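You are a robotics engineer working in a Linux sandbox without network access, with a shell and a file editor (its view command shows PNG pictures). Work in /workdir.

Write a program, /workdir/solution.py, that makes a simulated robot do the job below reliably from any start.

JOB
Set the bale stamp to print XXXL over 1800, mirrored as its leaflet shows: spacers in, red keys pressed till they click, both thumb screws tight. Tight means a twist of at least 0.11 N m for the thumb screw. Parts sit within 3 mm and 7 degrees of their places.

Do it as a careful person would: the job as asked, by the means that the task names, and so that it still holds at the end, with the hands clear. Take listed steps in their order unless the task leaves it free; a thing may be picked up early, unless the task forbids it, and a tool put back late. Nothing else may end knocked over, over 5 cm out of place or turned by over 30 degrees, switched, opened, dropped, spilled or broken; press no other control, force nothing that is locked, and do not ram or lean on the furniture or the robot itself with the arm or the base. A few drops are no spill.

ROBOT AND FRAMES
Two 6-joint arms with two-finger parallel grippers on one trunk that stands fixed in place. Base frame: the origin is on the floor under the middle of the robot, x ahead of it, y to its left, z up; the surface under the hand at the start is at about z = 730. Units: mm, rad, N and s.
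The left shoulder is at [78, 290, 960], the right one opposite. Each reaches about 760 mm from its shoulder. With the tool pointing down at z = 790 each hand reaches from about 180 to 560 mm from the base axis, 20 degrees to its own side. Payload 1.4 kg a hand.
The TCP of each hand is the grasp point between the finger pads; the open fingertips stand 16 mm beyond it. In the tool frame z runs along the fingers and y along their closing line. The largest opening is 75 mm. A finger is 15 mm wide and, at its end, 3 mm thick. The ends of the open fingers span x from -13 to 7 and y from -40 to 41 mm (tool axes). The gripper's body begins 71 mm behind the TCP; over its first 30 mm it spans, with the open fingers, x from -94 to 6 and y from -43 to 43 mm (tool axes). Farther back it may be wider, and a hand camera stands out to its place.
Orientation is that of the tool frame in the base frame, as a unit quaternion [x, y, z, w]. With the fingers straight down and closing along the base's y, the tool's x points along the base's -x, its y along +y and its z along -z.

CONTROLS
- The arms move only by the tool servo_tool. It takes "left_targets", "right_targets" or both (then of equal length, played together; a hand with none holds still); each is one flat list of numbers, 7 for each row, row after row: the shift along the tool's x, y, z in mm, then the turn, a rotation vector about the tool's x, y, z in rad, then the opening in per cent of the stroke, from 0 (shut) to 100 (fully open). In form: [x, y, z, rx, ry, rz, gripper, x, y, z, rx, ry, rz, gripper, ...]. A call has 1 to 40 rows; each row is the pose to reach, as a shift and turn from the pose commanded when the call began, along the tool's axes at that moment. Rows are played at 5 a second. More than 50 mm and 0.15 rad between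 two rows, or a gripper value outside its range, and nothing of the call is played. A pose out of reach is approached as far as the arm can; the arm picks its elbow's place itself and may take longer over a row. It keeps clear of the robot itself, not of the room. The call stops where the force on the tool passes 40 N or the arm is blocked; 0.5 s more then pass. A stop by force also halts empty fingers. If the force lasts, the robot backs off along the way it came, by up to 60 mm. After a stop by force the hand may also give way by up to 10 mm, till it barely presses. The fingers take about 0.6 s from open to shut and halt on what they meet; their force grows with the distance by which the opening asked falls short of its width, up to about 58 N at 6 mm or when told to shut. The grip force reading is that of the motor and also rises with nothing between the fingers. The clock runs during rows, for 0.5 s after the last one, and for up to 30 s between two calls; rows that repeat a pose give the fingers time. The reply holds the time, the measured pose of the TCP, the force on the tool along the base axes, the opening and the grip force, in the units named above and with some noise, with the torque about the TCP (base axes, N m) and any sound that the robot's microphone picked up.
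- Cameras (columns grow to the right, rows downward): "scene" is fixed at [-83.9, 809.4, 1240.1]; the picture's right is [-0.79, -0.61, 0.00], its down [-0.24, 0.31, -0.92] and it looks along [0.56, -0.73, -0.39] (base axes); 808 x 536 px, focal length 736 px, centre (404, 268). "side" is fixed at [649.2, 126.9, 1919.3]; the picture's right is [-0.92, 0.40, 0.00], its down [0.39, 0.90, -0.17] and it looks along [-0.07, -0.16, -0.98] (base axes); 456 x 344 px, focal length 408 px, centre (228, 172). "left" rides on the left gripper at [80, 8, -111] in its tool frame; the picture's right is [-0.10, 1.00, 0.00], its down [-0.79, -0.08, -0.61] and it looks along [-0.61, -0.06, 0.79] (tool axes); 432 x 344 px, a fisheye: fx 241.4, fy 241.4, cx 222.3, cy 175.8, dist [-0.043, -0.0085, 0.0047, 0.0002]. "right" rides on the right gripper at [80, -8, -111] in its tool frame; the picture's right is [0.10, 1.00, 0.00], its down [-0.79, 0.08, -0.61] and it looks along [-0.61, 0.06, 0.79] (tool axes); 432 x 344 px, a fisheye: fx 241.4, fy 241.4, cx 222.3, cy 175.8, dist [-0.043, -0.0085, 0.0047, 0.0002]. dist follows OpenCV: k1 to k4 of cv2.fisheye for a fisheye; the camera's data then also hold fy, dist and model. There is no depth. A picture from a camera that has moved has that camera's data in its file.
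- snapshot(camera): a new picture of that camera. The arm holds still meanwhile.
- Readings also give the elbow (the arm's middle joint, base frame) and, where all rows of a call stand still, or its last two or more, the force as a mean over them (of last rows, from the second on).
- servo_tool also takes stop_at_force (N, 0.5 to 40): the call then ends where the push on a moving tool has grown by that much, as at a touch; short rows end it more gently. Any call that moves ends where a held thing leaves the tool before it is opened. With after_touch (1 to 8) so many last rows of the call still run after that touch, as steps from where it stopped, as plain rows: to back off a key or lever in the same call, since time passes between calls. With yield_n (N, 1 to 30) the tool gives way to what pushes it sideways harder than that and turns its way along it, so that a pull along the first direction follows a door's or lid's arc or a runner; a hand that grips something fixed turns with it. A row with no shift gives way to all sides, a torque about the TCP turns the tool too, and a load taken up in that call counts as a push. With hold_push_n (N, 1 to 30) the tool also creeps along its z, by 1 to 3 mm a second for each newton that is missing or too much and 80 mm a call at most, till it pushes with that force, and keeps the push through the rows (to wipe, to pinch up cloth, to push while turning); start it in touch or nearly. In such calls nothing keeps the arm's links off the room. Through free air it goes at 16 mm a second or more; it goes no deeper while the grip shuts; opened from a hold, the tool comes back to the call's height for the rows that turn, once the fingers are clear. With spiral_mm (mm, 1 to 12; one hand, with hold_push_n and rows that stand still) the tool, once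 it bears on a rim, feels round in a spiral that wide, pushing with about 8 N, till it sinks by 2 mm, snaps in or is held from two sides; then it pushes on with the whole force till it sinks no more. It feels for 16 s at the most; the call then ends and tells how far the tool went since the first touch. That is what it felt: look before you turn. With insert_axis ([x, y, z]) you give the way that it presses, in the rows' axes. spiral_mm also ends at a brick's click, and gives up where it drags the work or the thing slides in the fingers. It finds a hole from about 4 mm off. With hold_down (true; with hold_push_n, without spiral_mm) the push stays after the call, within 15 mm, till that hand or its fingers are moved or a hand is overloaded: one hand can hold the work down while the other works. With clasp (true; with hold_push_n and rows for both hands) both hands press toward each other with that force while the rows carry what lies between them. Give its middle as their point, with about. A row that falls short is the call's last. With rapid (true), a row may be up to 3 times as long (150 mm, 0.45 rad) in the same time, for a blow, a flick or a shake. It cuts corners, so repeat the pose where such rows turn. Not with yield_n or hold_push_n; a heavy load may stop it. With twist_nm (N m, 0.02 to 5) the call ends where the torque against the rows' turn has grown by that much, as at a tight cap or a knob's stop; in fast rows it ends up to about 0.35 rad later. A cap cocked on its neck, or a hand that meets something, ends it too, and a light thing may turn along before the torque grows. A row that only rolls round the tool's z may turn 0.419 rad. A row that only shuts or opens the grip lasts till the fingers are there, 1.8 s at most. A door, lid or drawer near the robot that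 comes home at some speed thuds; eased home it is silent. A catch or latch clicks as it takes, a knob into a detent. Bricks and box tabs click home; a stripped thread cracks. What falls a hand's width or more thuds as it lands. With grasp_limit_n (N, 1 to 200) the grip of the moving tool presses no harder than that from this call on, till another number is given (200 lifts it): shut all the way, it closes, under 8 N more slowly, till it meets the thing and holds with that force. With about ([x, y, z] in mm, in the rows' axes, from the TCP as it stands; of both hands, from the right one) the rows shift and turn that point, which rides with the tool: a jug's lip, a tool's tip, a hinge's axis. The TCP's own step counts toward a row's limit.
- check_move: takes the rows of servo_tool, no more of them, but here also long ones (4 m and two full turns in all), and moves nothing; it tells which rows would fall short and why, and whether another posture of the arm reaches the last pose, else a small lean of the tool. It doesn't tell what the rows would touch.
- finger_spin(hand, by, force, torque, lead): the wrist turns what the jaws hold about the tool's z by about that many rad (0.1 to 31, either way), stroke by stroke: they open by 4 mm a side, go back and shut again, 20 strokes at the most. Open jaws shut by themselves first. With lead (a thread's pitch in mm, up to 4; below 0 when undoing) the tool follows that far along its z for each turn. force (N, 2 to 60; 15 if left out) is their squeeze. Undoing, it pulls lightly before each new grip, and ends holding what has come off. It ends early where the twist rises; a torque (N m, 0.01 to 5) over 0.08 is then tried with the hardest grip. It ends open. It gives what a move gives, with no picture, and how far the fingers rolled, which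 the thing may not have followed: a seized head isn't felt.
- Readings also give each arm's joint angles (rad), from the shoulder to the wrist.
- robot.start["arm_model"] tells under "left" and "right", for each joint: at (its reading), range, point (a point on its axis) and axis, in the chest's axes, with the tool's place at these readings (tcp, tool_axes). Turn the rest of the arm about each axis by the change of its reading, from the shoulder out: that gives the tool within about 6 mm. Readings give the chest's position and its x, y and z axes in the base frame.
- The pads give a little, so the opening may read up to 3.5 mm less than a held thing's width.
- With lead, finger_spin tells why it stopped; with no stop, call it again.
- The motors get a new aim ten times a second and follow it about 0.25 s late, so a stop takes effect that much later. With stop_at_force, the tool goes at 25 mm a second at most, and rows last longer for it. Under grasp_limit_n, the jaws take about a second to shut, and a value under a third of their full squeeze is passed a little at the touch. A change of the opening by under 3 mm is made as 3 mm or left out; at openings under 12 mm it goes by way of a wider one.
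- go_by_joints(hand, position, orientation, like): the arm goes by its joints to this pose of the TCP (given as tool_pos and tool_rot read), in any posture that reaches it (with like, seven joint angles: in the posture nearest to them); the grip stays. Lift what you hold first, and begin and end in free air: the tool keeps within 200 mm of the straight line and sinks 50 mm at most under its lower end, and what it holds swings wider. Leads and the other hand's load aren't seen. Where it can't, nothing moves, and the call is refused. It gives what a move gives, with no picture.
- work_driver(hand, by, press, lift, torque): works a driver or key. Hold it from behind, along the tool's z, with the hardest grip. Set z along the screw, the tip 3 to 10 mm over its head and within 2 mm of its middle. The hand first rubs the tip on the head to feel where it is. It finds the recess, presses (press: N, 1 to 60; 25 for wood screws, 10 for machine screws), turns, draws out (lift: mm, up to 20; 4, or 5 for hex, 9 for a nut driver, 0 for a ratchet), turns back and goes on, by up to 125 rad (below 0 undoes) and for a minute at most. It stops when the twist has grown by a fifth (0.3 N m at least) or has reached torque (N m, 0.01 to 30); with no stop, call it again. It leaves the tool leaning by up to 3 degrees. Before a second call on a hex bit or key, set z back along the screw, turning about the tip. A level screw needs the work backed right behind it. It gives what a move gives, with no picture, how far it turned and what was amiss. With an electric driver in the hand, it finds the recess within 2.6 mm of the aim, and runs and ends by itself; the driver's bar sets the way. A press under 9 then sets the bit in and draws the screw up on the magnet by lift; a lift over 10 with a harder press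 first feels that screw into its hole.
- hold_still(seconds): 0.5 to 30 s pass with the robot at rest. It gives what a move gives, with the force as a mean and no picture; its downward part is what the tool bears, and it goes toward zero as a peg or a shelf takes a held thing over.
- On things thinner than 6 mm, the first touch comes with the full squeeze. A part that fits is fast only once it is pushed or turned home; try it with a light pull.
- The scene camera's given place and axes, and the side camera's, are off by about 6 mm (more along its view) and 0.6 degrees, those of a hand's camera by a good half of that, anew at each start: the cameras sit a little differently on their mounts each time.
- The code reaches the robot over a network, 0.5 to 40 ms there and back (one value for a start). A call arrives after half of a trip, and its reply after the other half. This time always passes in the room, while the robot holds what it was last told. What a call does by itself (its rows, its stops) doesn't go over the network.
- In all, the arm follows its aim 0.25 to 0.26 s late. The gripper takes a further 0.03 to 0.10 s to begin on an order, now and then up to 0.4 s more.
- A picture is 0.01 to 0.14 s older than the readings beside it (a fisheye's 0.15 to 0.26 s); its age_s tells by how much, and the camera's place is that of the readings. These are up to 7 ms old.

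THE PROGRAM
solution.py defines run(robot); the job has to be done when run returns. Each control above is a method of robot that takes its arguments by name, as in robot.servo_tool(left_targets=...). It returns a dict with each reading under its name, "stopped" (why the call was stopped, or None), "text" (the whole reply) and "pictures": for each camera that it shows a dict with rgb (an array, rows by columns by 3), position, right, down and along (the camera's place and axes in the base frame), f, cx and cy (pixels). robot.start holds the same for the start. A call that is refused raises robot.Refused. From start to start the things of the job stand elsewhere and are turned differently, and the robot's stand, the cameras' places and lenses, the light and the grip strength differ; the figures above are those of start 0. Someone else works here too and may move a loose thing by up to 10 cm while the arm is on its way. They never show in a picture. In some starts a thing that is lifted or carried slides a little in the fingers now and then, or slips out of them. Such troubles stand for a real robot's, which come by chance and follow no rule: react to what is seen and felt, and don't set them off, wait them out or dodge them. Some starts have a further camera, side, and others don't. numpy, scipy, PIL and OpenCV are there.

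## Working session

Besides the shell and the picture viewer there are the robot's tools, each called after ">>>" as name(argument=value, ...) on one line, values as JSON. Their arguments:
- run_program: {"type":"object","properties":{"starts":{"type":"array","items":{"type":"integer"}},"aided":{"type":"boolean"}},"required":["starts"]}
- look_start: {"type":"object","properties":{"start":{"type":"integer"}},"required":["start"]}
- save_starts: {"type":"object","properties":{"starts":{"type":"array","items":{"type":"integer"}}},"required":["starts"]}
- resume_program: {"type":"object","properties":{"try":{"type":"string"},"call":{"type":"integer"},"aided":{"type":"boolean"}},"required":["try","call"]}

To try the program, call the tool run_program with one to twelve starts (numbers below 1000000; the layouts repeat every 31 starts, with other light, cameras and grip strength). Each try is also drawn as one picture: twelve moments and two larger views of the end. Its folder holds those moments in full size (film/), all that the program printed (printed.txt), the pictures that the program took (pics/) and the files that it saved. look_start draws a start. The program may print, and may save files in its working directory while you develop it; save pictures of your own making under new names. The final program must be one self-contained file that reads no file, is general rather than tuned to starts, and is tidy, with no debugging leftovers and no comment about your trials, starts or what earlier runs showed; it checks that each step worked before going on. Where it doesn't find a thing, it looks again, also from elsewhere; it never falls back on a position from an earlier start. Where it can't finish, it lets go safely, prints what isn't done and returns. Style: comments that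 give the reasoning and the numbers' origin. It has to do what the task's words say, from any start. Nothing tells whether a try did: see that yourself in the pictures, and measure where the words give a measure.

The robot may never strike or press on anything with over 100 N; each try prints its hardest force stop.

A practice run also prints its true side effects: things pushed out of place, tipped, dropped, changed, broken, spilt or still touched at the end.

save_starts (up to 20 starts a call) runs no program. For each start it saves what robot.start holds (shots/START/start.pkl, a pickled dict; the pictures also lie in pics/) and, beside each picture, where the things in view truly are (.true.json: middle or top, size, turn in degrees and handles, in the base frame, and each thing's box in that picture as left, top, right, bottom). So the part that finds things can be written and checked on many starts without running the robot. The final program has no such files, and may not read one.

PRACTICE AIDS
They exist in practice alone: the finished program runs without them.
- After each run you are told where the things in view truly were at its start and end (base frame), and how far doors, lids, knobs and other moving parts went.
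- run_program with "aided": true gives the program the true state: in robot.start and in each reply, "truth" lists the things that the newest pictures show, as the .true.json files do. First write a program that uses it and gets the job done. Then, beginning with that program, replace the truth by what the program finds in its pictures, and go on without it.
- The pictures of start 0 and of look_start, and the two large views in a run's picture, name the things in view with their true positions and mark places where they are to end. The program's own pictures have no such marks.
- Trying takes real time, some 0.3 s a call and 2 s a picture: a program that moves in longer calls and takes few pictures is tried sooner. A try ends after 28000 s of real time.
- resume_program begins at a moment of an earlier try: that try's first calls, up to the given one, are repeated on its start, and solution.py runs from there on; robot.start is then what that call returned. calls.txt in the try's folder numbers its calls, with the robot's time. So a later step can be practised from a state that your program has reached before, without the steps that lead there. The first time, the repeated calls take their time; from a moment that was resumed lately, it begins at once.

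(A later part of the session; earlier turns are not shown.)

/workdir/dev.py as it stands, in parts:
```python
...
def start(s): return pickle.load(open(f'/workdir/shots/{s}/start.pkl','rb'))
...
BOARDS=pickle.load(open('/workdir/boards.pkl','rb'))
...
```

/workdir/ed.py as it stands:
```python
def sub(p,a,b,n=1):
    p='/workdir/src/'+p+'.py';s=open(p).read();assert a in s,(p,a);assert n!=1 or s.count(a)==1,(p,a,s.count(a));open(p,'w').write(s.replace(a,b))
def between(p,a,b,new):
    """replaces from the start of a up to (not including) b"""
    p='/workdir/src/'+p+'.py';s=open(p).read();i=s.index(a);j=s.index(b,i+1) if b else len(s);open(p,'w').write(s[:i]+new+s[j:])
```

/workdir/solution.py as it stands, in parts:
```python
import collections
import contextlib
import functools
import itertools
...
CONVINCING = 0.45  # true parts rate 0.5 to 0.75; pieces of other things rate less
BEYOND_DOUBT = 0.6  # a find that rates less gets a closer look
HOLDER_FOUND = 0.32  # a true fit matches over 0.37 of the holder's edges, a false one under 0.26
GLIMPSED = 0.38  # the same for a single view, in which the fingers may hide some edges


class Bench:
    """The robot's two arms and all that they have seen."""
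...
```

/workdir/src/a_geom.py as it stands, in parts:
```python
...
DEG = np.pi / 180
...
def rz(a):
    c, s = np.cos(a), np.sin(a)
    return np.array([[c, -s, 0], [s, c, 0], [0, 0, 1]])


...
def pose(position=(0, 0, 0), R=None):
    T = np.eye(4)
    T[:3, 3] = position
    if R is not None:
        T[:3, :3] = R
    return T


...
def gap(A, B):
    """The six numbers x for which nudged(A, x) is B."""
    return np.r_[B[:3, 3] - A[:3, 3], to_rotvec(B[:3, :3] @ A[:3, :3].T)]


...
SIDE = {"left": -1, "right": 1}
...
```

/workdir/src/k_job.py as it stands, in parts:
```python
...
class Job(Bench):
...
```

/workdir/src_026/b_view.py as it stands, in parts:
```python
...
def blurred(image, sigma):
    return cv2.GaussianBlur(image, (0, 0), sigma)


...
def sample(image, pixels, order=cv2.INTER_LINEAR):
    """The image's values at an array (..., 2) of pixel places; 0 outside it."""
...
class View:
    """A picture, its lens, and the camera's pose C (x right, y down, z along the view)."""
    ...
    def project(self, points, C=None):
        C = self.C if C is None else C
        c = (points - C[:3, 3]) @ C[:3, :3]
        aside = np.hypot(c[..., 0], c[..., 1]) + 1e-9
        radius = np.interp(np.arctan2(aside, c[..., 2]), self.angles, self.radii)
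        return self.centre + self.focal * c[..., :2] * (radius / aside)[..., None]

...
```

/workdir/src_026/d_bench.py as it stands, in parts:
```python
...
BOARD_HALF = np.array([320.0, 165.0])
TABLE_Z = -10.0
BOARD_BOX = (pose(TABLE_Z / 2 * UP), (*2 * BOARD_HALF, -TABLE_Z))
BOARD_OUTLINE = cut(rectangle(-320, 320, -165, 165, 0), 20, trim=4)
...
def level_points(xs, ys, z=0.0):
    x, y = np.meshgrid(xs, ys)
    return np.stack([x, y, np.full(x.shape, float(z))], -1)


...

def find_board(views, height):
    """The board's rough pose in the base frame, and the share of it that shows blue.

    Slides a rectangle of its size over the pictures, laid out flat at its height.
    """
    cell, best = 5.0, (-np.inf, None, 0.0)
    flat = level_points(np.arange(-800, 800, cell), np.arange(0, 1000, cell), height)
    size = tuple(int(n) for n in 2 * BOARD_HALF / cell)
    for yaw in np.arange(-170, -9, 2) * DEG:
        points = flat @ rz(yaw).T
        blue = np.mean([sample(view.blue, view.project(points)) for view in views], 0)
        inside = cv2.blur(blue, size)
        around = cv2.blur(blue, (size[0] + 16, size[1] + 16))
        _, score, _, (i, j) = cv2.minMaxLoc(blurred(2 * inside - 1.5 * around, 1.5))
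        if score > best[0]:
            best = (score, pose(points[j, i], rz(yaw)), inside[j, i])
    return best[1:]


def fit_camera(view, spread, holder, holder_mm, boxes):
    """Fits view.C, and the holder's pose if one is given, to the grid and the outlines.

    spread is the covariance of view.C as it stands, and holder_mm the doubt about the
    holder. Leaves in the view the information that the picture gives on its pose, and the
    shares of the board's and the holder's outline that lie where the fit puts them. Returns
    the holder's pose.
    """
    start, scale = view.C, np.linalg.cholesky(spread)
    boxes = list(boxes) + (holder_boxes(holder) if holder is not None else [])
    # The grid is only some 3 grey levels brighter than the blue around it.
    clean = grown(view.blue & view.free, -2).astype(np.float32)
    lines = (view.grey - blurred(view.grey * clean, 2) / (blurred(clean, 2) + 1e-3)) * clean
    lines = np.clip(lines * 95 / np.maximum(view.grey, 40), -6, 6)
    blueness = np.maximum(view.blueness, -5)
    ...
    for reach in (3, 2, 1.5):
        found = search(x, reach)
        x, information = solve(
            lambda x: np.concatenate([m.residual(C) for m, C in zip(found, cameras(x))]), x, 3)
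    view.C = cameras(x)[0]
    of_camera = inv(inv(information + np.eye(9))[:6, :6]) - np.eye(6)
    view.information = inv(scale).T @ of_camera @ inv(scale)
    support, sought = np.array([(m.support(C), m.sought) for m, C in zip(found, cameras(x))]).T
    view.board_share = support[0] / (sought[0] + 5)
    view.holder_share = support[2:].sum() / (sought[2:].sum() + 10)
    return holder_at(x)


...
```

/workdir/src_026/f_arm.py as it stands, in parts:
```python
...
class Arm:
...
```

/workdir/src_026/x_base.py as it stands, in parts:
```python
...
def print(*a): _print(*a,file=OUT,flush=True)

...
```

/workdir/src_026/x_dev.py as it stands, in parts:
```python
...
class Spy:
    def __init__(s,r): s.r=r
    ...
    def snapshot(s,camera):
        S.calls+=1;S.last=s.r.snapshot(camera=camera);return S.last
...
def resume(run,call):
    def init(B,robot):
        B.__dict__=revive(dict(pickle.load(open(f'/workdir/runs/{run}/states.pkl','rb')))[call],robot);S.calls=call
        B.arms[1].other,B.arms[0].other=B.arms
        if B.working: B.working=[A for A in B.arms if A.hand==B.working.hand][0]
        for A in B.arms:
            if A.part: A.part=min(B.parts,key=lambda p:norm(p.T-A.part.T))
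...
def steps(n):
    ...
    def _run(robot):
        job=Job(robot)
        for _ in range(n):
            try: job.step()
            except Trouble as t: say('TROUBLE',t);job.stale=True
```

```bash
cd /workdir && cat src/k_job.py
```

```text
# ======================================================================================
# The job
# ======================================================================================

def seats():
    """Each part's kind and pose in the holder, in the leaflet's order: the upper row's types,
    the lower row's, the spacers, the keys and the screws."""
    blocks = []
    for row, y in zip(ROWS, ROW_Y):
        x = CHANNEL_HALF[0]
        for kind in row:
            width, _, height = SHAPES[kind].size
            if kind == "key":
                x = width - CHANNEL_HALF[0]
            blocks.append(Slot(kind, pose([x - width / 2, y, PLATE_TOP + height / 2])))
            x -= width
    blocks.sort(key=lambda slot: {"spacer": 1, "key": 2}.get(slot.kind, 0))
    return blocks + [Slot("screw", pose([x, 0, SCREW_ENTERED])) for x in BOSS_X]


SEATS = seats()
BEFORE = [None, 0, 1, 2, None, 4, 5, 6, 3, 7, 8, 9]  # the seat of each block's neighbour toward the handle
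LOCKED_BY = {10: range(0, 4), 11: range(4, 8)}  # the seats of the types that each key locks in
SLACK = 2.0  # a closed-up row ends this far short of its key
PAD_GIVE = 1.1  # the opening reads this much less than a held block's width
COCKED = 24.2  # a screw's head reads 23.1 to 23.8 mm when it sits square between the pads
LEVER = np.array([1, 1, 1, 0, 0, 100])  # turns a gap between the holder's poses into mm at its ends


class Job(Bench):
    def __init__(self, robot):
        super().__init__(robot)
        self.drags_left, self.brought = 3, None  # the holder's pose when it had been brought near
        self.misfits = collections.Counter()

    def slot(self, seat):
        return Slot(SEATS[seat].kind, self.holder @ SEATS[seat].T)

    def seated(self, seat):
        return next((part for part in self.parts if part.seat == seat), None)

    def loose(self):
        return [part for part in self.parts if part.seat is None and part.kind not in BYSTANDERS]

    def undone(self):
        """The seats that are empty, or whose screw is not tight yet."""
        return [seat for seat, (kind, _) in enumerate(SEATS)
                if not self.seated(seat) or (kind == "screw" and not self.seated(seat).fast)]

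    def step(self):
        """Does the next thing that the state of the bench calls for."""
        if self.stale:
            self.recover()
            return self.survey()
        if self.drags_left == 0 and norm(gap(self.brought, self.holder) * LEVER) > 40:
            self.drags_left = 2
        # Strays come off the holder: the uppermost first, and a row from its open end.
        for part in sorted(self.loose(), key=lambda part: part.place @ (self.holder[:3, 0] - 3 * UP)):
            if self.on_holder(part.place) and self.put_aside(part, holder_boxes(self.holder)):
                return None
        if self.drags_left:
            return self.bring_holder()
        seat = self.undone()[0]
        return self.tighten(self.seated(seat)) if self.seated(seat) else self.fill(seat)

    # ---- Choosing what to move ----

    def fill(self, seat):
        """Makes one transfer toward filling the seat."""
        slot = self.slot(seat)
        parts = [part for part in self.loose() if part.kind == slot.kind]
        if not parts and slot.kind in TYPE_WIDTH:
            parts = [part for part in self.loose() if part.kind in ("wide", "narrow")]
        if not parts:
            alike = [part for part in self.parts
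                     if part.seat is None and part.shape.material == SHAPES[slot.kind].material]
            for rank, part in enumerate(sorted(alike, key=BY_SCORE)):  # one of them may have been misread
                (self.distrust if rank < 3 else self.forget)(part)
            raise Trouble(f"no loose {slot.kind} was found")
        plans = []
        for part in parts:
            heights = self.obstacles(part)
            transfer = plan_transfer(self.arms, part, slot, heights, heights if part.doubtful else None)
            plans += [(transfer, part)] if transfer else []
        if plans:
            transfer, part = min(plans, key=lambda plan: plan[0].cost)
            if transfer.final and seat in LOCKED_BY:
                self.proofread(LOCKED_BY[seat])
            return self.transfer(transfer, part, seat, inv(slot.T) @ transfer.goal)
        for other in sorted(self.loose(), key=lambda other: norm(other.place - parts[0].place))[1:4]:
            if norm(other.place - parts[0].place) < 90 and self.put_aside(other, [(parts[0].T, (120, 120, 120))]):
                return None
        self.distrust(parts[0])
        raise Trouble(f"the {slot.kind} cannot be gripped where it lies")

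    def put_aside(self, part, boxes, holder=None):
        """Moves a part out of the boxes, if it can be gripped, to where it is handy for later."""
        keep_off = HeightMap()
        for box in boxes:
            keep_off.add(*box)
        seat = next((seat for seat in SEATS if seat.kind == part.kind), SEATS[0])
        slot = Slot(seat.kind, (self.holder if holder is None else holder) @ seat.T)
        transfer = plan_transfer(self.arms, part, slot, self.obstacles(part), keep_off)
        if transfer:
            self.transfer(transfer, part)
        return transfer is not None

    def bring_holder(self):
        fixed = [part for part in self.parts if part.kind in BYSTANDERS]
        way, in_the_way = plan_drag(self.arms, self.holder, fixed, self.loose())
        say("drag", gap(way[0], way[-1]), [p.kind for p in in_the_way])  # DEV
        self.brought = self.holder
        if len(way) == 1:
            self.drags_left = 0
        elif not in_the_way:
            self.drag(way)
        elif not any(self.put_aside(part, [box for T in way for box in holder_boxes(T)[:2]], way[-1])
                     for part in in_the_way):
            self.drags_left -= 1
            raise Trouble("the holder's way cannot be cleared")

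    # ---- Handling ----

    def drag(self, way):
        """Slides the holder over the board through the poses of the way."""
        aboard = [part for part in self.parts if part.seat is not None]
        _, arm, tool, opening, width = drag_grip(self.arms, way, self.obstacles(*aboard, holder=False))
        self.drags_left -= 1
        if arm is None:
            raise Trouble("the holder cannot be gripped")
        self.go(arm, raised(self.holder @ tool, HOVER), opening=opening)
        self.check_holder(self.look(arm))
        if abs(self.close_on(arm, self.holder @ tool) - width) > 3:
            raise Trouble("the fingers did not close on the holder")
        tool = inv(self.holder) @ arm.tool
        # The holder's friction bends the soft arm, so that it trails by 7 to 20 mm.
        way = [self.holder, *way[1:], shifted(way[-1], 10 * unit(gap(way[0], way[-1])[:3]))]
        arm.glide([nudged(A, gap(A, B) * k / 5) @ tool for A, B in zip(way, way[1:]) for k in range(1, 6)])
        rep(arm, "dragged")  # DEV
        arm.glide([arm.tool] * 2)  # takes the strain off, so that the hand does not spring on
        self.put_holder(slid(self.holder, gap(self.holder, arm.tool @ inv(tool))[[0, 1, 5]]))
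        self.let_go(arm, opening)
        self.check_holder(self.look(arm, 6))
        self.brought = self.holder
        if norm(gap(self.holder, way[-2]) * LEVER) < 15:
            self.drags_left = 0

    def check_holder(self, view):
        """Makes sure that the view has found the holder, by a wider search if need be."""
        if view.holder_share < 0.5:
            self.locate(view, 10)
        if view.holder_share <= HOLDER_FOUND:
            raise Trouble("the holder is not where it was")
        return view

    def close_on(self, arm, tool):
        """Comes down to the tool pose and shuts the fingers. Returns the width that they hold,
        or 0 if they came down on something."""
        if self.stale:
            raise Trouble("a part has been moved")
        if arm.land(tool, 28, free=False)[2] > 4.5 or not arm.exact:
            return 0.0
        arm.grip(0, 5)
        rep(arm, "shut")  # DEV
        return arm.width + PAD_GIVE

    def let_go(self, arm, opening):
        """Opens the fingers and rises to where the camera sees what they have left."""
        arm.relax()
        arm.part = None
        arm.grip(opening, 4)
        self.go(arm, raised(arm.tool, HOVER))

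    def transfer(self, transfer, part, seat=None, turn=None):
        """Carries out a transfer; a final one ends in the seat, with that turn about its z."""
        arm = transfer.grip.arm
        say("transfer", part.kind, part.place, part.T[:3, 2], arm.hand, "%.2f" % transfer.cost, transfer.final, "tilt %.0f" % (-np.arcsin(transfer.grip.tool[2, 0]) / DEG), transfer.goal[:3, 3], transfer.goal[:3, 2])  # DEV
        arm.failures.append(transfer.grip.tool)  # until the transfer has worked
        if not self.take(part, transfer.grip):
            self.unload(arm)
        elif not transfer.final:
            self.put_down(arm, transfer.goal)
        elif part.kind == "screw" and arm.width > COCKED:
            self.release(arm)  # it would not stand in its hole, so it is gripped anew
            return
        elif part.kind == "screw":
            self.set_screw(arm, SEATS[seat].T @ turn, seat)
        else:
            self.set_block(arm, SEATS[seat].T @ turn, seat)
        arm.failures.pop()

    def take(self, part, grip):
        """Looks at the part from just above the grip, and grips it where it then is. Returns
        whether it is held as planned."""
        arm, planned = grip.arm, inv(grip.tool) @ part.T
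        self.go(arm, raised(grip.tool, HOVER), opening=grip.opening)
        view = self.look(arm)
        hidden = any(ray_box(part.place, view.C[:3, 3] - part.place, *slab) < 1 for slab in self.slabs())
        T, score = (part.T, 1.0) if hidden else part.refitted([view], self.boxes(part))
        say("refit", gap(part.T, T), "%.2f" % score)  # DEV
        part.T = pose(T[:3, 3], part.T[:3, :3]) if part.shape.round and abs(T[2, 2]) > 0.95 else T
        width = self.close_on(arm, part.T @ inv(planned)) if score > GLIMPSED else 0.0
        held = between_pads(part, inv(arm.tool) @ part.T, width)
        if held is None:
            self.distrust(part)
            raise Trouble(f"the {part.kind} could not be gripped as it was seen")
        arm.part, arm.held = part, held
        return norm(gap(planned, held)[3:]) < 8 * DEG

    def carry(self, arm, T):
        """Takes the held part to the pose T in free air. Returns a view, by which it also finds
        how the part has slid between the pads; that shows only across the line of sight."""
        self.go(arm, T @ inv(arm.held))
        view = self.look(arm)
        across = unit(np.cross(arm.held[:3, 3] - arm.mount()[:3, 3], [0, 1, 0]))
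        slides = np.arange(-7, 7.1, 0.25)
        poses = np.array([shifted(arm.held, slide * across) for slide in slides])
        scores = rating([view], arm.part.shape, arm.tool @ poses, []) - 0.012 * np.abs(slides)
        say("in hand [%.2f %.2f %.2f]" % (slides[scores.argmax()], scores[28], scores.max()))  # DEV
        arm.held = poses[scores.argmax()]
        return view

    def put_down(self, arm, goal):
        part = arm.part
        self.carry(arm, raised(goal, 30))
        off = arm.land(raised(goal, 0.7) @ inv(arm.held), 25, free=False)
        rep(arm, "down")  # DEV
        if off[2] > 7 and not self.stale:
            self.fixed.add(goal, (30, 30, 30))
            raise Trouble(f"the {part.kind} came down on something")
        part.T = settled(part.shape, arm.tool @ arm.held)
        self.release(arm)

    def release(self, arm):
        """Lets go of a loose part and sees how it has come to rest."""
        part = arm.part
        self.let_go(arm, arm.width + 14)
        view = self.look(arm)
        T, part.score = part.refitted([view], self.boxes(part))
        say("put", gap(part.T, T), "%.2f" % part.score)  # DEV
        part.T = T
        if part.score < GLIMPSED:
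            self.distrust(part)
            raise Trouble(f"the {part.kind} did not come to rest as it was put down")
        self.study(part, [view])

    def unload(self, arm):
        """Puts the held part down on a free spot nearby, as level as the hand can tilt it."""
        spots, costs = parking_costs([arm], self.obstacles(), HeightMap())
        slants = np.arccos(np.abs((PINCHINGS[0] @ arm.held)[:, 2, :3]).max(1).clip(0, 1))
        cost = costs[0] + norm(spots - arm.tool[:3, 3], axis=1)[:, None, None] / 1000 + 3 * slants
        s, h, t = np.unravel_index(cost.argmin(), cost.shape)
        self.put_down(arm, resting(arm.part.shape, (PINCHINGS[h, t] @ arm.held)[:3, :3], spots[s], 0))

    def set_block(self, arm, goal, seat):
        """Lowers the block short of its neighbour and slides it up to that, which also presses
        any gap in the row shut. A key has no such room in the channel, so it slides up while
        it is still over the wall; then it is pressed home in the same grip."""
        part, depth = arm.part, WALL_TOP - PLATE_TOP
        is_key = part.kind == "key"
        short = 0 if BEFORE[seat] is None else min(overhang(part.kind, inv(arm.held)), 5)
        short, back, level = (-SLACK, -12, depth + 4) if is_key else (short, -7 + short / 5, 2)

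        def at(x, z):
            return self.holder @ shifted(goal, [x - short, 0, z]) @ inv(arm.held)

        def off():
            return gap(goal, inv(self.holder) @ arm.tool @ arm.held)[:3] + [short, 0, 0]

        arm.sounds = ""
        for _ in range(3):
            self.check_holder(self.carry(arm, at(back, 29) @ arm.held))
            arm.land(at(back, level), 27 - level, free=False)
            rep(arm, "in %s" % off())  # DEV
            if off()[2] > level + 4.5:
                continue
            # Sideways the hand gives 3 mm a newton, so it is aimed beyond its place until the
            # readings, which lead it by the gears' play, are 1.5 mm past it.
            beyond = 3
            arm.glide([at(x, level) for x in np.linspace(back, beyond, 6)[1:]])
            while off()[0] < 1.5 and beyond < (12 if is_key else 6):
                beyond += 3
                arm.glide([at(beyond - 1.5, level), at(beyond, level)])
            rep(arm, "slid %s %d %.1f" % (off(), beyond, short))  # DEV
            beyond = beyond if is_key else 1.5
            arm.glide([at(beyond, z) for z in np.arange(level - 1, -1.1, -2)])
            rep(arm, "down %s" % off())  # DEV
            if off()[2] < depth / 2 and (not is_key or self.press_home(arm, goal)):
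                break
        else:
            self.misfits[seat] += 1
            if self.misfits[seat] % 2 == 0 and BEFORE[seat] is not None:
                self.distrust(self.seated(BEFORE[seat]))  # it is set anew, even if it looks right
            raise Trouble(f"the {part.kind} did not go home")
        part.T, part.seat, part.fast = self.holder @ goal, seat, is_key
        self.let_go(arm, 32)
        if is_key and not arm.latched:
            self.distrust(part)
            raise Trouble("a key has popped out again")
        self.check_block(part, [self.check_holder(self.look(arm))])

    def check_block(self, part, views):
        if not (part.fast or self.stands(part, views) or self.stands(part, self.over_holder(part.place))):
            self.distrust(part)
            raise Trouble(f"the {part.kind} does not stand in its channel")

    def over_holder(self, place):
        return [self.check_holder(view) for view in self.close_up(place, UP)]

    def stands(self, part, views):
        """Whether the views show a block upright in its seat, or up to 8 mm short of it."""
        boxes = self.boxes(part)
        if part.kind in TYPE_WIDTH:
            faces = [self.slot(part.seat).T @ pose([x, 0, 12]) for x in (0, -5)]
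            best = max(read_face(views, face, boxes)[0][part.kind, 0] for face in faces)
            say("stands", part.kind, "%.2f" % best)  # DEV
            return best > 0.6
        upright, *toppled = (rating(views, part.shape, np.array([
            resting(part.shape, self.holder[:3, :3] @ ry(-pitch * DEG), part.place + x * self.holder[:3, 0], PLATE_TOP + z)
            for x in np.arange(-16 if pitch else -8, 3, 0.5) for z in (0, 1.5)]), boxes).max()
            for pitch in (0, 45, 60, 75, 90))
        say("stands", part.kind, "%.2f %.2f" % (upright, max(toppled)))  # DEV
        return upright > max(max(toppled) - 0.09, 0.25)

    def proofread(self, seats):
        """Reads the types in those seats once more, from right above."""
        types = [self.seated(seat) for seat in seats]
        views = self.over_holder(np.mean([part.place for part in types], 0))
        for part in types:
            self.check_block(part, views)

    def press_home(self, arm, goal):
        """Draws the held key back against the channel's end, as it latches only there, and
        presses it down. Each 3 mm of aim add about 4 N; the click comes at 12 to 20 N."""
        def at(x, z):
            return self.holder @ shifted(goal, [x, 0, z]) @ inv(arm.held)

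        if not arm.latched:
            arm.glide([at(x, 0) for x in (2, 0, -1.5, -3)])
        for depth in range(3, 40, 3):
            if arm.latched or not arm.exact or arm.reply[f"{arm.hand}_contact_force"][2] > 30:
                break
            arm.play([arm.joints_for(at(-3, rest - depth)) + arm.lead for rest in (2, 1, 0, 0)])
        rep(arm, "press %d" % depth)  # DEV
        arm.relax()
        return arm.latched

    def set_screw(self, arm, goal, seat):
        """Dabs the screw's tip on the boss until it sinks into the hole, by 3.3 mm to where the
        thread begins. The head hides the tip, which is in doubt mostly along the pads."""
        screw = arm.part
        for dabs in ([(0, 0), (0, 0), (1.5, 0), (-1.5, 0), (0, 1.5), (0, -1.5)],
                     [(0, 0), (3, 0), (-3, 0), (1.5, 1.5), (-1.5, -1.5), (1.5, -1.5), (-1.5, 1.5), (0, 3), (0, -3)]):
            self.check_holder(self.carry(arm, raised(self.holder @ goal, 18)))
            tool = self.holder @ goal @ inv(arm.held)
            for ahead, aside in dabs:
                tried = shifted(tool, ahead * np.cross(tool[:3, 1], UP) + aside * tool[:3, 1] - 1.5 * UP)
                off = arm.land(tried, free=False)
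                rep(arm, "screw in %s" % off)  # DEV
                # On the rim the tool not only stays higher; the soft wrist also buckles aside.
                if off[2] + max(norm(off[:2]) - 1, 0) < 3.3:
                    screw.T, screw.seat = self.holder @ goal, seat
                    self.let_go(arm, 38)
                    score = screw.refitted([self.look(arm)], self.boxes(screw), TUMBLING / 3)[1]
                    say("screw stands %.2f" % score)  # DEV
                    if score < GLIMPSED:
                        self.distrust(screw)
                        raise Trouble("a screw did not stay in its hole")
                    return
        raise Trouble("a screw did not go into its hole")

    def tighten(self, screw):
        """Turns the screw in, stroke by stroke, until two strokes in a row show it tight."""
        def at(heading):
            return tool_pose(screw.place + HEAD_GRIP * UP, heading)

        tools, heights = np.array([at(heading) for heading in HEADINGS]), self.obstacles(screw)
        runs = [longest_run((arm.ease(tools) > 0.03) & (arm.ease(raised(tools, 30)) > 0)
                            & (heights.headroom(raised(tools, -6), hand_points(arm.hand, 38, 2)) > 0))
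                for arm in self.arms]
        (first, count), arm = max(zip(runs, self.arms), key=lambda pair: pair[0][1])
        sweep = min((count - 1) // 2 * 2, 12) * HEADINGS[1]
        start = (first + (count - 1) / 2) * HEADINGS[1] + sweep / 2
        say("tighten", arm.hand, start / DEG, sweep / DEG)  # DEV
        if sweep <= 0:
            self.drags_left = 2
            raise Trouble("a screw is out of reach")
        self.go(arm, raised(at(start), 16), opening=38)
        turned, stops, origin = 0.0, 0, screw.place.copy()
        while turned < 8 * 2 * np.pi and stops < 5:  # it takes 6 turns of 1 mm
            self.check_holder(self.look(arm))
            if turned and min(arm.ease(at(start)), arm.ease(at(start - sweep))) < -0.05:
                return  # the holder has crept away, and the strokes are planned anew
            arm.land(at(start), free=False)
            arm.grip(0, 4)
            if not 22 < arm.width < COCKED:
                break
            near_home = screw.place[2] < SCREW_HOME + 1.2
            angles = np.linspace(0, sweep, int(sweep / (0.06 if near_home else 0.13)) + 2)[1:]
            # The hand follows the thread, and leads the holder back if earlier strokes shifted it.
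            drift = np.clip(origin - screw.place, -3, 3) * [1, 1, 0] / sweep - UP / (2 * np.pi)
            free = arm.glide([shifted(at(start - a), a * drift) for a in angles], twist_nm=0.25)
            stroke = sweep / 2 + wrapped(start - sweep / 2 - yaw_of(arm.tool) - np.pi)
            rep(arm, "stroke %.0f %s" % (stroke / DEG, (1e3 * (arm.q - arm.goal)).round()))  # DEV
            turned += stroke
            stops = 0 if free else 1 + stops * (stroke < 40 * DEG)
            screw.T[2, 3] = max(screw.place[2] - stroke / (2 * np.pi), SCREW_HOME)
            if stops > 1 and near_home:
                say("tight after %.2f" % (turned / 2 / np.pi))  # DEV
                screw.fast = True
                self.let_go(arm, 38)
                self.check_holder(self.look(arm, 5))
                return
            arm.relax()
            arm.grip(38, 3)
            if free:
                back = [arm.joints_for(raised(at(start - a), 22)) for a in np.linspace(sweep, 0, int(sweep / 0.13) + 2)]
                arm.land(raised(at(start), 14), 8, way=back)
            else:
                self.go(arm, raised(at(start), 16))
        self.misfits[screw.seat] += 1
        if self.misfits[screw.seat] % 2 == 0:
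            self.distrust(screw)  # its thread has not caught, so it is set anew
        raise Trouble("a screw did not get tight")

    def recover(self):
        """After a trouble: frees the hand, putting down what it holds."""
        arm = self.working
        if arm and arm.part:
            self.unload(arm)
        elif arm and arm.opening == 0 and arm.width > 3:
            self.let_go(arm, arm.width + 10)


def run(robot):
    # A spoilt picture can leave a fit without a solution; that counts as a trouble too.
    troubles = (Trouble, robot.Refused, ValueError, cv2.error)
    job, patience = Job(robot), 15
    for _ in range(200):
        if not job.undone() or not patience:
            break
        try:
            job.step()
        except troubles as trouble:
            say("TROUBLE", trouble, "" if isinstance(trouble, Trouble) else traceback.format_exc())  # DEV
            print(f"Looking again, as {trouble}.")
            job.stale, patience = True, patience - 1
    for finish in (job.recover, job.recover, *(functools.partial(job.park, arm) for arm in job.arms)):
        with contextlib.suppress(*troubles):
            finish()
    say("undone", job.undone())  # DEV
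    left = ", ".join(SEATS[seat].kind for seat in job.undone())
    print(f"Not done: {left}." if left else "The stamp is set, its keys have clicked and its screws are tight.")
```

```bash
cd /workdir && cat ed.py lint.py && python - <<'E'
from ed import *
sub('h_bench','''BEYOND_DOUBT = 0.6  # a find that rates less gets a closer look
HOLDER_FOUND = 0.32  # a true fit matches over 0.37 of the holder's edges, a false one under 0.26
GLIMPSED = 0.38  # the same for a single view, in which the fingers may hide some edges
''','''GLIMPSED = 0.38  # the same for a single view, in which the fingers may hide some edges
BEYOND_DOUBT = 0.6  # a find that rates less gets a closer look
HOLDER_FOUND = 0.32  # a true fit matches over 0.37 of the holder's edges, a false one under 0.26
''')
sub('a_geom','''import collections
import contextlib
''','''"""Sets the bale stamp to print XXXL over 1800.

The hand cameras tour the work board. Its printed grid locates every picture, which calibrates
the arms and lets the parts be found by fitting their edges. Then one step follows another:
the holder is drawn within reach if need be; the types, the spacers and the keys are set, each
key being pressed until it clicks; and the thumb screws are put in and turned tight. Each step
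is checked by sight, feel or sound. When one fails, the bench is surveyed anew and the job goes
on from whatever state it is in.
"""

import collections
import contextlib
''')
E
cat > fin.sh <<'E'
#!/bin/bash
# the self-contained build
cd /workdir; cat src/[a-w]_*.py | grep -v '# DEV$' | sed -e :a -e '/^\n*$/{$d;N;ba' -e '}' > solution.py
python -m py_compile solution.py && python lint.py; grep -nE '\b(say|rep|traceback|DEV)\b' solution.py; wc solution.py
E
chmod +x fin.sh; ./fin.sh; ./mk.sh src/x_dev.py; python lint.py; cat plansim.py | head -40; time python plansim.py 17 4
```

```text
def sub(p,a,b,n=1):
    p='/workdir/src/'+p+'.py';s=open(p).read();assert a in s,(p,a);assert n!=1 or s.count(a)==1,(p,a,s.count(a));open(p,'w').write(s.replace(a,b))
def between(p,a,b,new):
    """replaces from the start of a up to (not including) b"""
    p='/workdir/src/'+p+'.py';s=open(p).read();i=s.index(a);j=s.index(b,i+1) if b else len(s);open(p,'w').write(s[:i]+new+s[j:])
# crude undefined-name and unused-name check
import ast,sys,builtins,symtable,re
src=open('/workdir/solution.py').read();tree=ast.parse(src)
top=symtable.symtable(src,'s','exec');G={s.get_name() for s in top.get_symbols() if s.is_assigned() or s.is_imported() or s.is_namespace()}
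def walk(t):
    for s in t.get_symbols():
        n=s.get_name()
        if s.is_global() and s.is_referenced() and n not in G and not hasattr(builtins,n): print('undefined',n,'in',t.get_name())
    for c in t.get_children(): walk(c)
walk(top)
names=set(G)|{n.name for n in ast.walk(tree) if isinstance(n,ast.FunctionDef)}|{n.attr for n in ast.walk(tree) if isinstance(n,ast.Attribute) and isinstance(n.ctx,ast.Store)}
for n in sorted(names):
    if len(re.findall(r'\b'+n+r'\b',src))<2 and not n.startswith('__'): print('unused',n)
unused board_share
942:    # piece of an L or M, and an X like a turned X, the block's width has a say too.
  2382  16071 121371 solution.py
unused os
unused resume
from dev import *
import tr
class R: pass
def world(s):
    W=BOARDS[s%31];r=R();r.start=start(s);arms=[Arm(r,h,W) for h in SIDE];parts=[];rng=np.random.default_rng(s)
    for t in tr.truth(s):
        k=SH.get(t['name'])
        if k is None or k in '7M': continue
        p=apply(inv(W),t['centre']);yaw=t['yaw']*DEG-yaw_of(W);Rm=rz(yaw)
        if t['tilt']>170: Rm=Rm@rx(np.pi)
        elif t['tilt']>20:
            out=p[:2]-np.clip(p[:2],-BOARD_HALF,BOARD_HALF);a=np.arctan2(out[1],out[0]);a+=wrapped(yaw-a,np.pi/2)
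            flat=k!='screw' and abs(2*(p[2]+10)-SHAPES[k].size[0])<abs(2*(p[2]+10)-22)
            Rm=rz(a)@ry(t['tilt']*DEG)@rz(np.pi*rng.integers(2)+(0 if flat else np.pi/2))
        parts.append(Part(k,resting(SHAPES[k],Rm,p,0 if p[2]>6 else -10),1))
    for k,p,y in(('7',(-126,-115),.5),('M',(-64,-50),.1),('stand',(245,100),0),('stand',(245,20),0)): parts.append(Part(k,resting(SHAPES[k],rz(y),p,0),1))
    fixed=clutter([],[]).add(pose([382,-22,17]),(30,30,55)).add(pose([378,-100,5]),(28,45,40)).add(pose([440,140,20]),(180,200,60)).add(inv(W)@SLAB["left"][0],SLAB["left"][1]).add(inv(W)@SLAB["right"][0],SLAB["right"][1])
    return arms,parts,fixed
def settle(p,t):
    if t.final: return t.goal
    R=t.goal[:3,:3];a=R[:,np.abs(R[2]).argmax()];a=a*np.sign(a[2]);c=np.cross(a,UP)
    return resting(p.shape,from_rotvec(unit(c)*np.arcsin(norm(c)))@R,t.goal[:3,3],0)
def sim(s):
    arms,parts,fixed=world(s);H=pose([0,60,0]);log=[];fx=parts[-4:];loose=parts[:-4]
    def hm(H,*wo):
        h=fixed.copy()
        for b in (holder_boxes(H) if H is not None else [])+[p.box for p in parts if p not in wo]: h.add(*b)
        return h
    way,block=plan_drag(arms,H,fx,loose);g=drag_grip(arms,way,hm(None,*block));H0=H;H=way[-1]
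    log.append(f'H{gap(H0,H)[:2].round()}{yaw_of(H)/DEG:.0f} n{len(way)} g{g.cost:.1f}')
    slots=[]
    for r,row in enumerate(ROWS):
        x=55
        for i,k in enumerate(row):
            w=SHAPES[k].size;slots.append(({'spacer':1,'key':2}.get(k,0),Slot(k,H@pose([x-w[0]/2,ROW_Y[r],8+w[2]/2]))));x-=w[0]
    slots=[q for _,q in sorted(slots,key=lambda a:a[0])]+[Slot('screw',H@pose([x,0,SCREW_ENTERED])) for x in BOSS_X]
    keep=HeightMap()
    for T in way:
        for b in holder_boxes(T)[:2]: keep.add(*b)
    def tag(p,t): return f"{t.grip.arm.hand[0]}{np.degrees(np.arcsin(t.grip.tool[2,0]))*-1:.0f}"+('!' if t.grip.cost>.9 else '')
17 22 H[ 30. -30.]-10 n4 g0.0 X:l12 X:l12 X:l12 L:l-25l-12 1:l12 8:l-25!l-36l12 0:l12 0:l12 sp:l-12 sp:l-25r50l-12 ke:l-25l0 ke:r-25r50l0 sc:l12 sc:r25
4 20 H[ 20. -20.]10 n3 g0.0 X:r12 X:l12 X:l-25l-36l12 L:l12 1:l12 8:l-25r50r0 0:l12 0:l-12 sp:r25 sp:r0 ke:l50 ke:r0r-36r12 sc:l12 sc:r25
50.78602576255798
real	0m51.445s
user	0m50.828s
sys	0m0.534s
```

```bash
cd /workdir && cat dev.py | head -30 && cat > t44.py <<'E'
from dev import *
out=[]
for s in list(range(0,39,2))+[44]:
    st=start(s);v=[View(p) for n,p in st['pictures'].items() if n!='side']
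    b,sh=find_board(v,740);out.append((s,round(float(sh),2),gap(BOARDS[s%31],b)[[0,1]].round().tolist()))
print(out)
E
time python t44.py
```

```text
import os
os.environ['OMP_NUM_THREADS']='1';os.environ['OPENBLAS_NUM_THREADS']='1'
import glob,pickle,json,time,sys
for _f in sorted(glob.glob('/workdir/src/[a-w]_*.py')): exec(compile(open(_f).read(),_f,'exec'))
np.set_printoptions(precision=2,suppress=True,linewidth=200)
def start(s): return pickle.load(open(f'/workdir/shots/{s}/start.pkl','rb'))
def show(ims,cols,name='a'):
    h=max(i.shape[0] for i in ims);w=max(i.shape[1] for i in ims)
    M=np.zeros((h*((len(ims)+cols-1)//cols),w*cols,3),np.uint8)
    for j,i in enumerate(ims):
        i=np.clip(i,0,255).astype(np.uint8)
        if i.ndim==2:i=np.dstack([i]*3)
        M[j//cols*h:,j%cols*w:][:i.shape[0],:i.shape[1]]=i
    cv2.imwrite(f'/workdir/v/{name}.png',M[...,::-1])
def big(rgb,s): return cv2.resize(np.clip(rgb,0,255).astype(np.uint8),None,fx=s,fy=s,interpolation=cv2.INTER_CUBIC)
def dots(im,px,s,c=(255,0,0),r=1):
    for p in np.reshape(px,(-1,2)): cv2.circle(im,tuple(int(v) for v in np.round(((p+.5)*s-.5)*16)),int(r*16),c,-1,16,4)
def label(im,t,p=(2,10),c=(255,255,0),sz=.4): cv2.putText(im,str(t),(int(p[0]),int(p[1])),0,sz,c,1,16)
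SH={'figure eight type':'8','figure nought type':'0','figure one type':'1','figure seven type':'7','letter l type':'L','letter m type':'M','letter x type':'X','locking key':'key','spacer block':'spacer','thumb screw':'screw'}
BOARDS=pickle.load(open('/workdir/boards.pkl','rb'))
def load(run):
    L=pickle.load(open(sorted(glob.glob(f'/workdir/runs/{run}'))[-1]+'/log.pkl','rb'));o=[]
    for k,l in enumerate(L):
        v=View(l['pic']);v.C=l['C'];v.l=l;v.n=k;v.opening=l['width'];v.free&=~grown(gripper_mask(v,l['mount'],l['width']),3);o.append(v)
    return o
def truths(views,s):
    W=BOARDS[s%31];d={}
    for v in views:
        for t in v.l['truth'] or []:
            if t['name'] in SH:
[(0, 0.67, [0.0, 5.0]), (2, 0.67, [-5.0, 10.0]), (4, 0.74, [0.0, 0.0]), (6, 0.53, [-13.0, -6.0]), (8, 0.48, [5.0, 0.0]), (10, 0.66, [-4.0, 15.0]), (12, 0.67, [10.0, 0.0]), (14, 0.71, [4.0, 11.0]), (16, 0.66, [0.0, 7.0]), (18, 0.68, [-5.0, 5.0]), (20, 0.56, [-7.0, -15.0]), (22, 0.55, [-1.0, 7.0]), (24, 0.69, [6.0, 15.0]), (26, 0.6, [-6.0, -8.0]), (28, 0.73, [10.0, 5.0]), (30, 0.64, [-10.0, 0.0]), (32, 0.58, [0.0, -5.0]), (34, 0.69, [7.0, 0.0]), (36, 0.67, [10.0, 20.0]), (38, 0.59, [2.0, -4.0]), (44, 0.72, [5.0, -10.0])]
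real	0m30.885s
user	0m30.557s
sys	0m0.194s
```

```bash
cd /workdir && python - <<'E'
from ed import *
between('d_bench','def find_board(views, height):','def fit_camera(','''def find_board(views):
    """The board's rough pose in the base frame, or None.

    Slides a rectangle of its size over the pictures, laid out flat at its height. With the
    arms and the work in the way, a half to three quarters of it show blue.
    """
    cell, best = 5.0, (-np.inf, None, 0.0)
    flat = level_points(np.arange(-800, 800, cell), np.arange(0, 1000, cell), TABLE_HEIGHT - TABLE_Z)
    size = tuple(int(n) for n in 2 * BOARD_HALF / cell)
    for yaw in np.arange(-170, -9, 2) * DEG:
        points = flat @ rz(yaw).T
        blue = np.mean([sample(view.blue, view.project(points)) for view in views], 0)
        inside = cv2.blur(blue, size)
        around = cv2.blur(blue, (size[0] + 16, size[1] + 16))
        _, score, _, (i, j) = cv2.minMaxLoc(blurred(2 * inside - 1.5 * around, 1.5))
        if score > best[0]:
            best = (score, pose(points[j, i], rz(yaw)), inside[j, i])
    return best[1] if best[2] > 0.25 else None


def seek_board(robot):
    """Like find_board, by the first pictures or else by a new one from each camera in turn."""
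    first = [picture for name, picture in robot.start["pictures"].items() if name != "side"]
    fresh = ([robot.snapshot(camera=name)["pictures"][name]] for name in robot.start["pictures"])
    boards = (find_board([View(p) for p in pictures]) for pictures in itertools.chain([first], fresh))
    return next((board for board in boards if board is not None), None)


''')
sub('d_bench','''TABLE_Z = -10.0
''','''TABLE_HEIGHT, TABLE_Z = 730.0, -10.0  # the table's top in the base frame, and in the board's
''')
sub('d_bench','''holder. Leaves in the view the information that the picture gives on its pose, and the
    shares of the board's and the holder's outline that lie where the fit puts them. Returns
    the holder's pose.''','''holder. Leaves in the view the information that the picture gives on its pose, and the
    share of the holder's outline that lies where the fit puts it. Returns the holder's pose.''')
sub('d_bench','''(sought[0] + 5)
''','''(sought[0] + 5)  # DEV
''')
sub('h_bench','''    def __init__(self, robot):
        self.robot = robot
        views = [View(p) for name, p in robot.start["pictures"].items() if name != "side"]
        self.board, _ = find_board(views, 740)
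        self.arms = [Arm(robot, hand, self.board) for hand in SIDE]''','''    def __init__(self, robot, board):
        self.robot, self.board = robot, board
        self.arms = [Arm(robot, hand, board) for hand in SIDE]''')
sub('k_job','''    def __init__(self, robot):
        super().__init__(robot)''','''    def __init__(self, robot, board):
        super().__init__(robot, board)''')
sub('k_job','''    job, patience = Job(robot), 15
''','''    board = seek_board(robot)
    if board is None:
        print("Nothing is done, as no camera shows the work board.")
        return
    job, patience = Job(robot, board), 15
''')
sub('x_dev','''    def init(B,robot):''','''    global seek_board
    seek_board=lambda robot:0
    def init(B,robot,board=None):''')
sub('x_dev','job=Job(robot)','job=Job(robot,seek_board(robot))')
E
./fin.sh; ./mk.sh src/x_dev.py; python lint.py; python - <<'E'
from dev import *
class R: pass
r=R();r.start=start(8);print(seek_board(r))
E
```

```text
949:    # piece of an L or M, and an X like a turned X, the block's width has a say too.
  2391  16163 121994 solution.py
unused os
unused resume
[[  0.   1.   0. 540.]
 [ -1.   0.   0. -50.]
 [  0.   0.   1. 740.]
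 [  0.   0.   0.   1.]]
```

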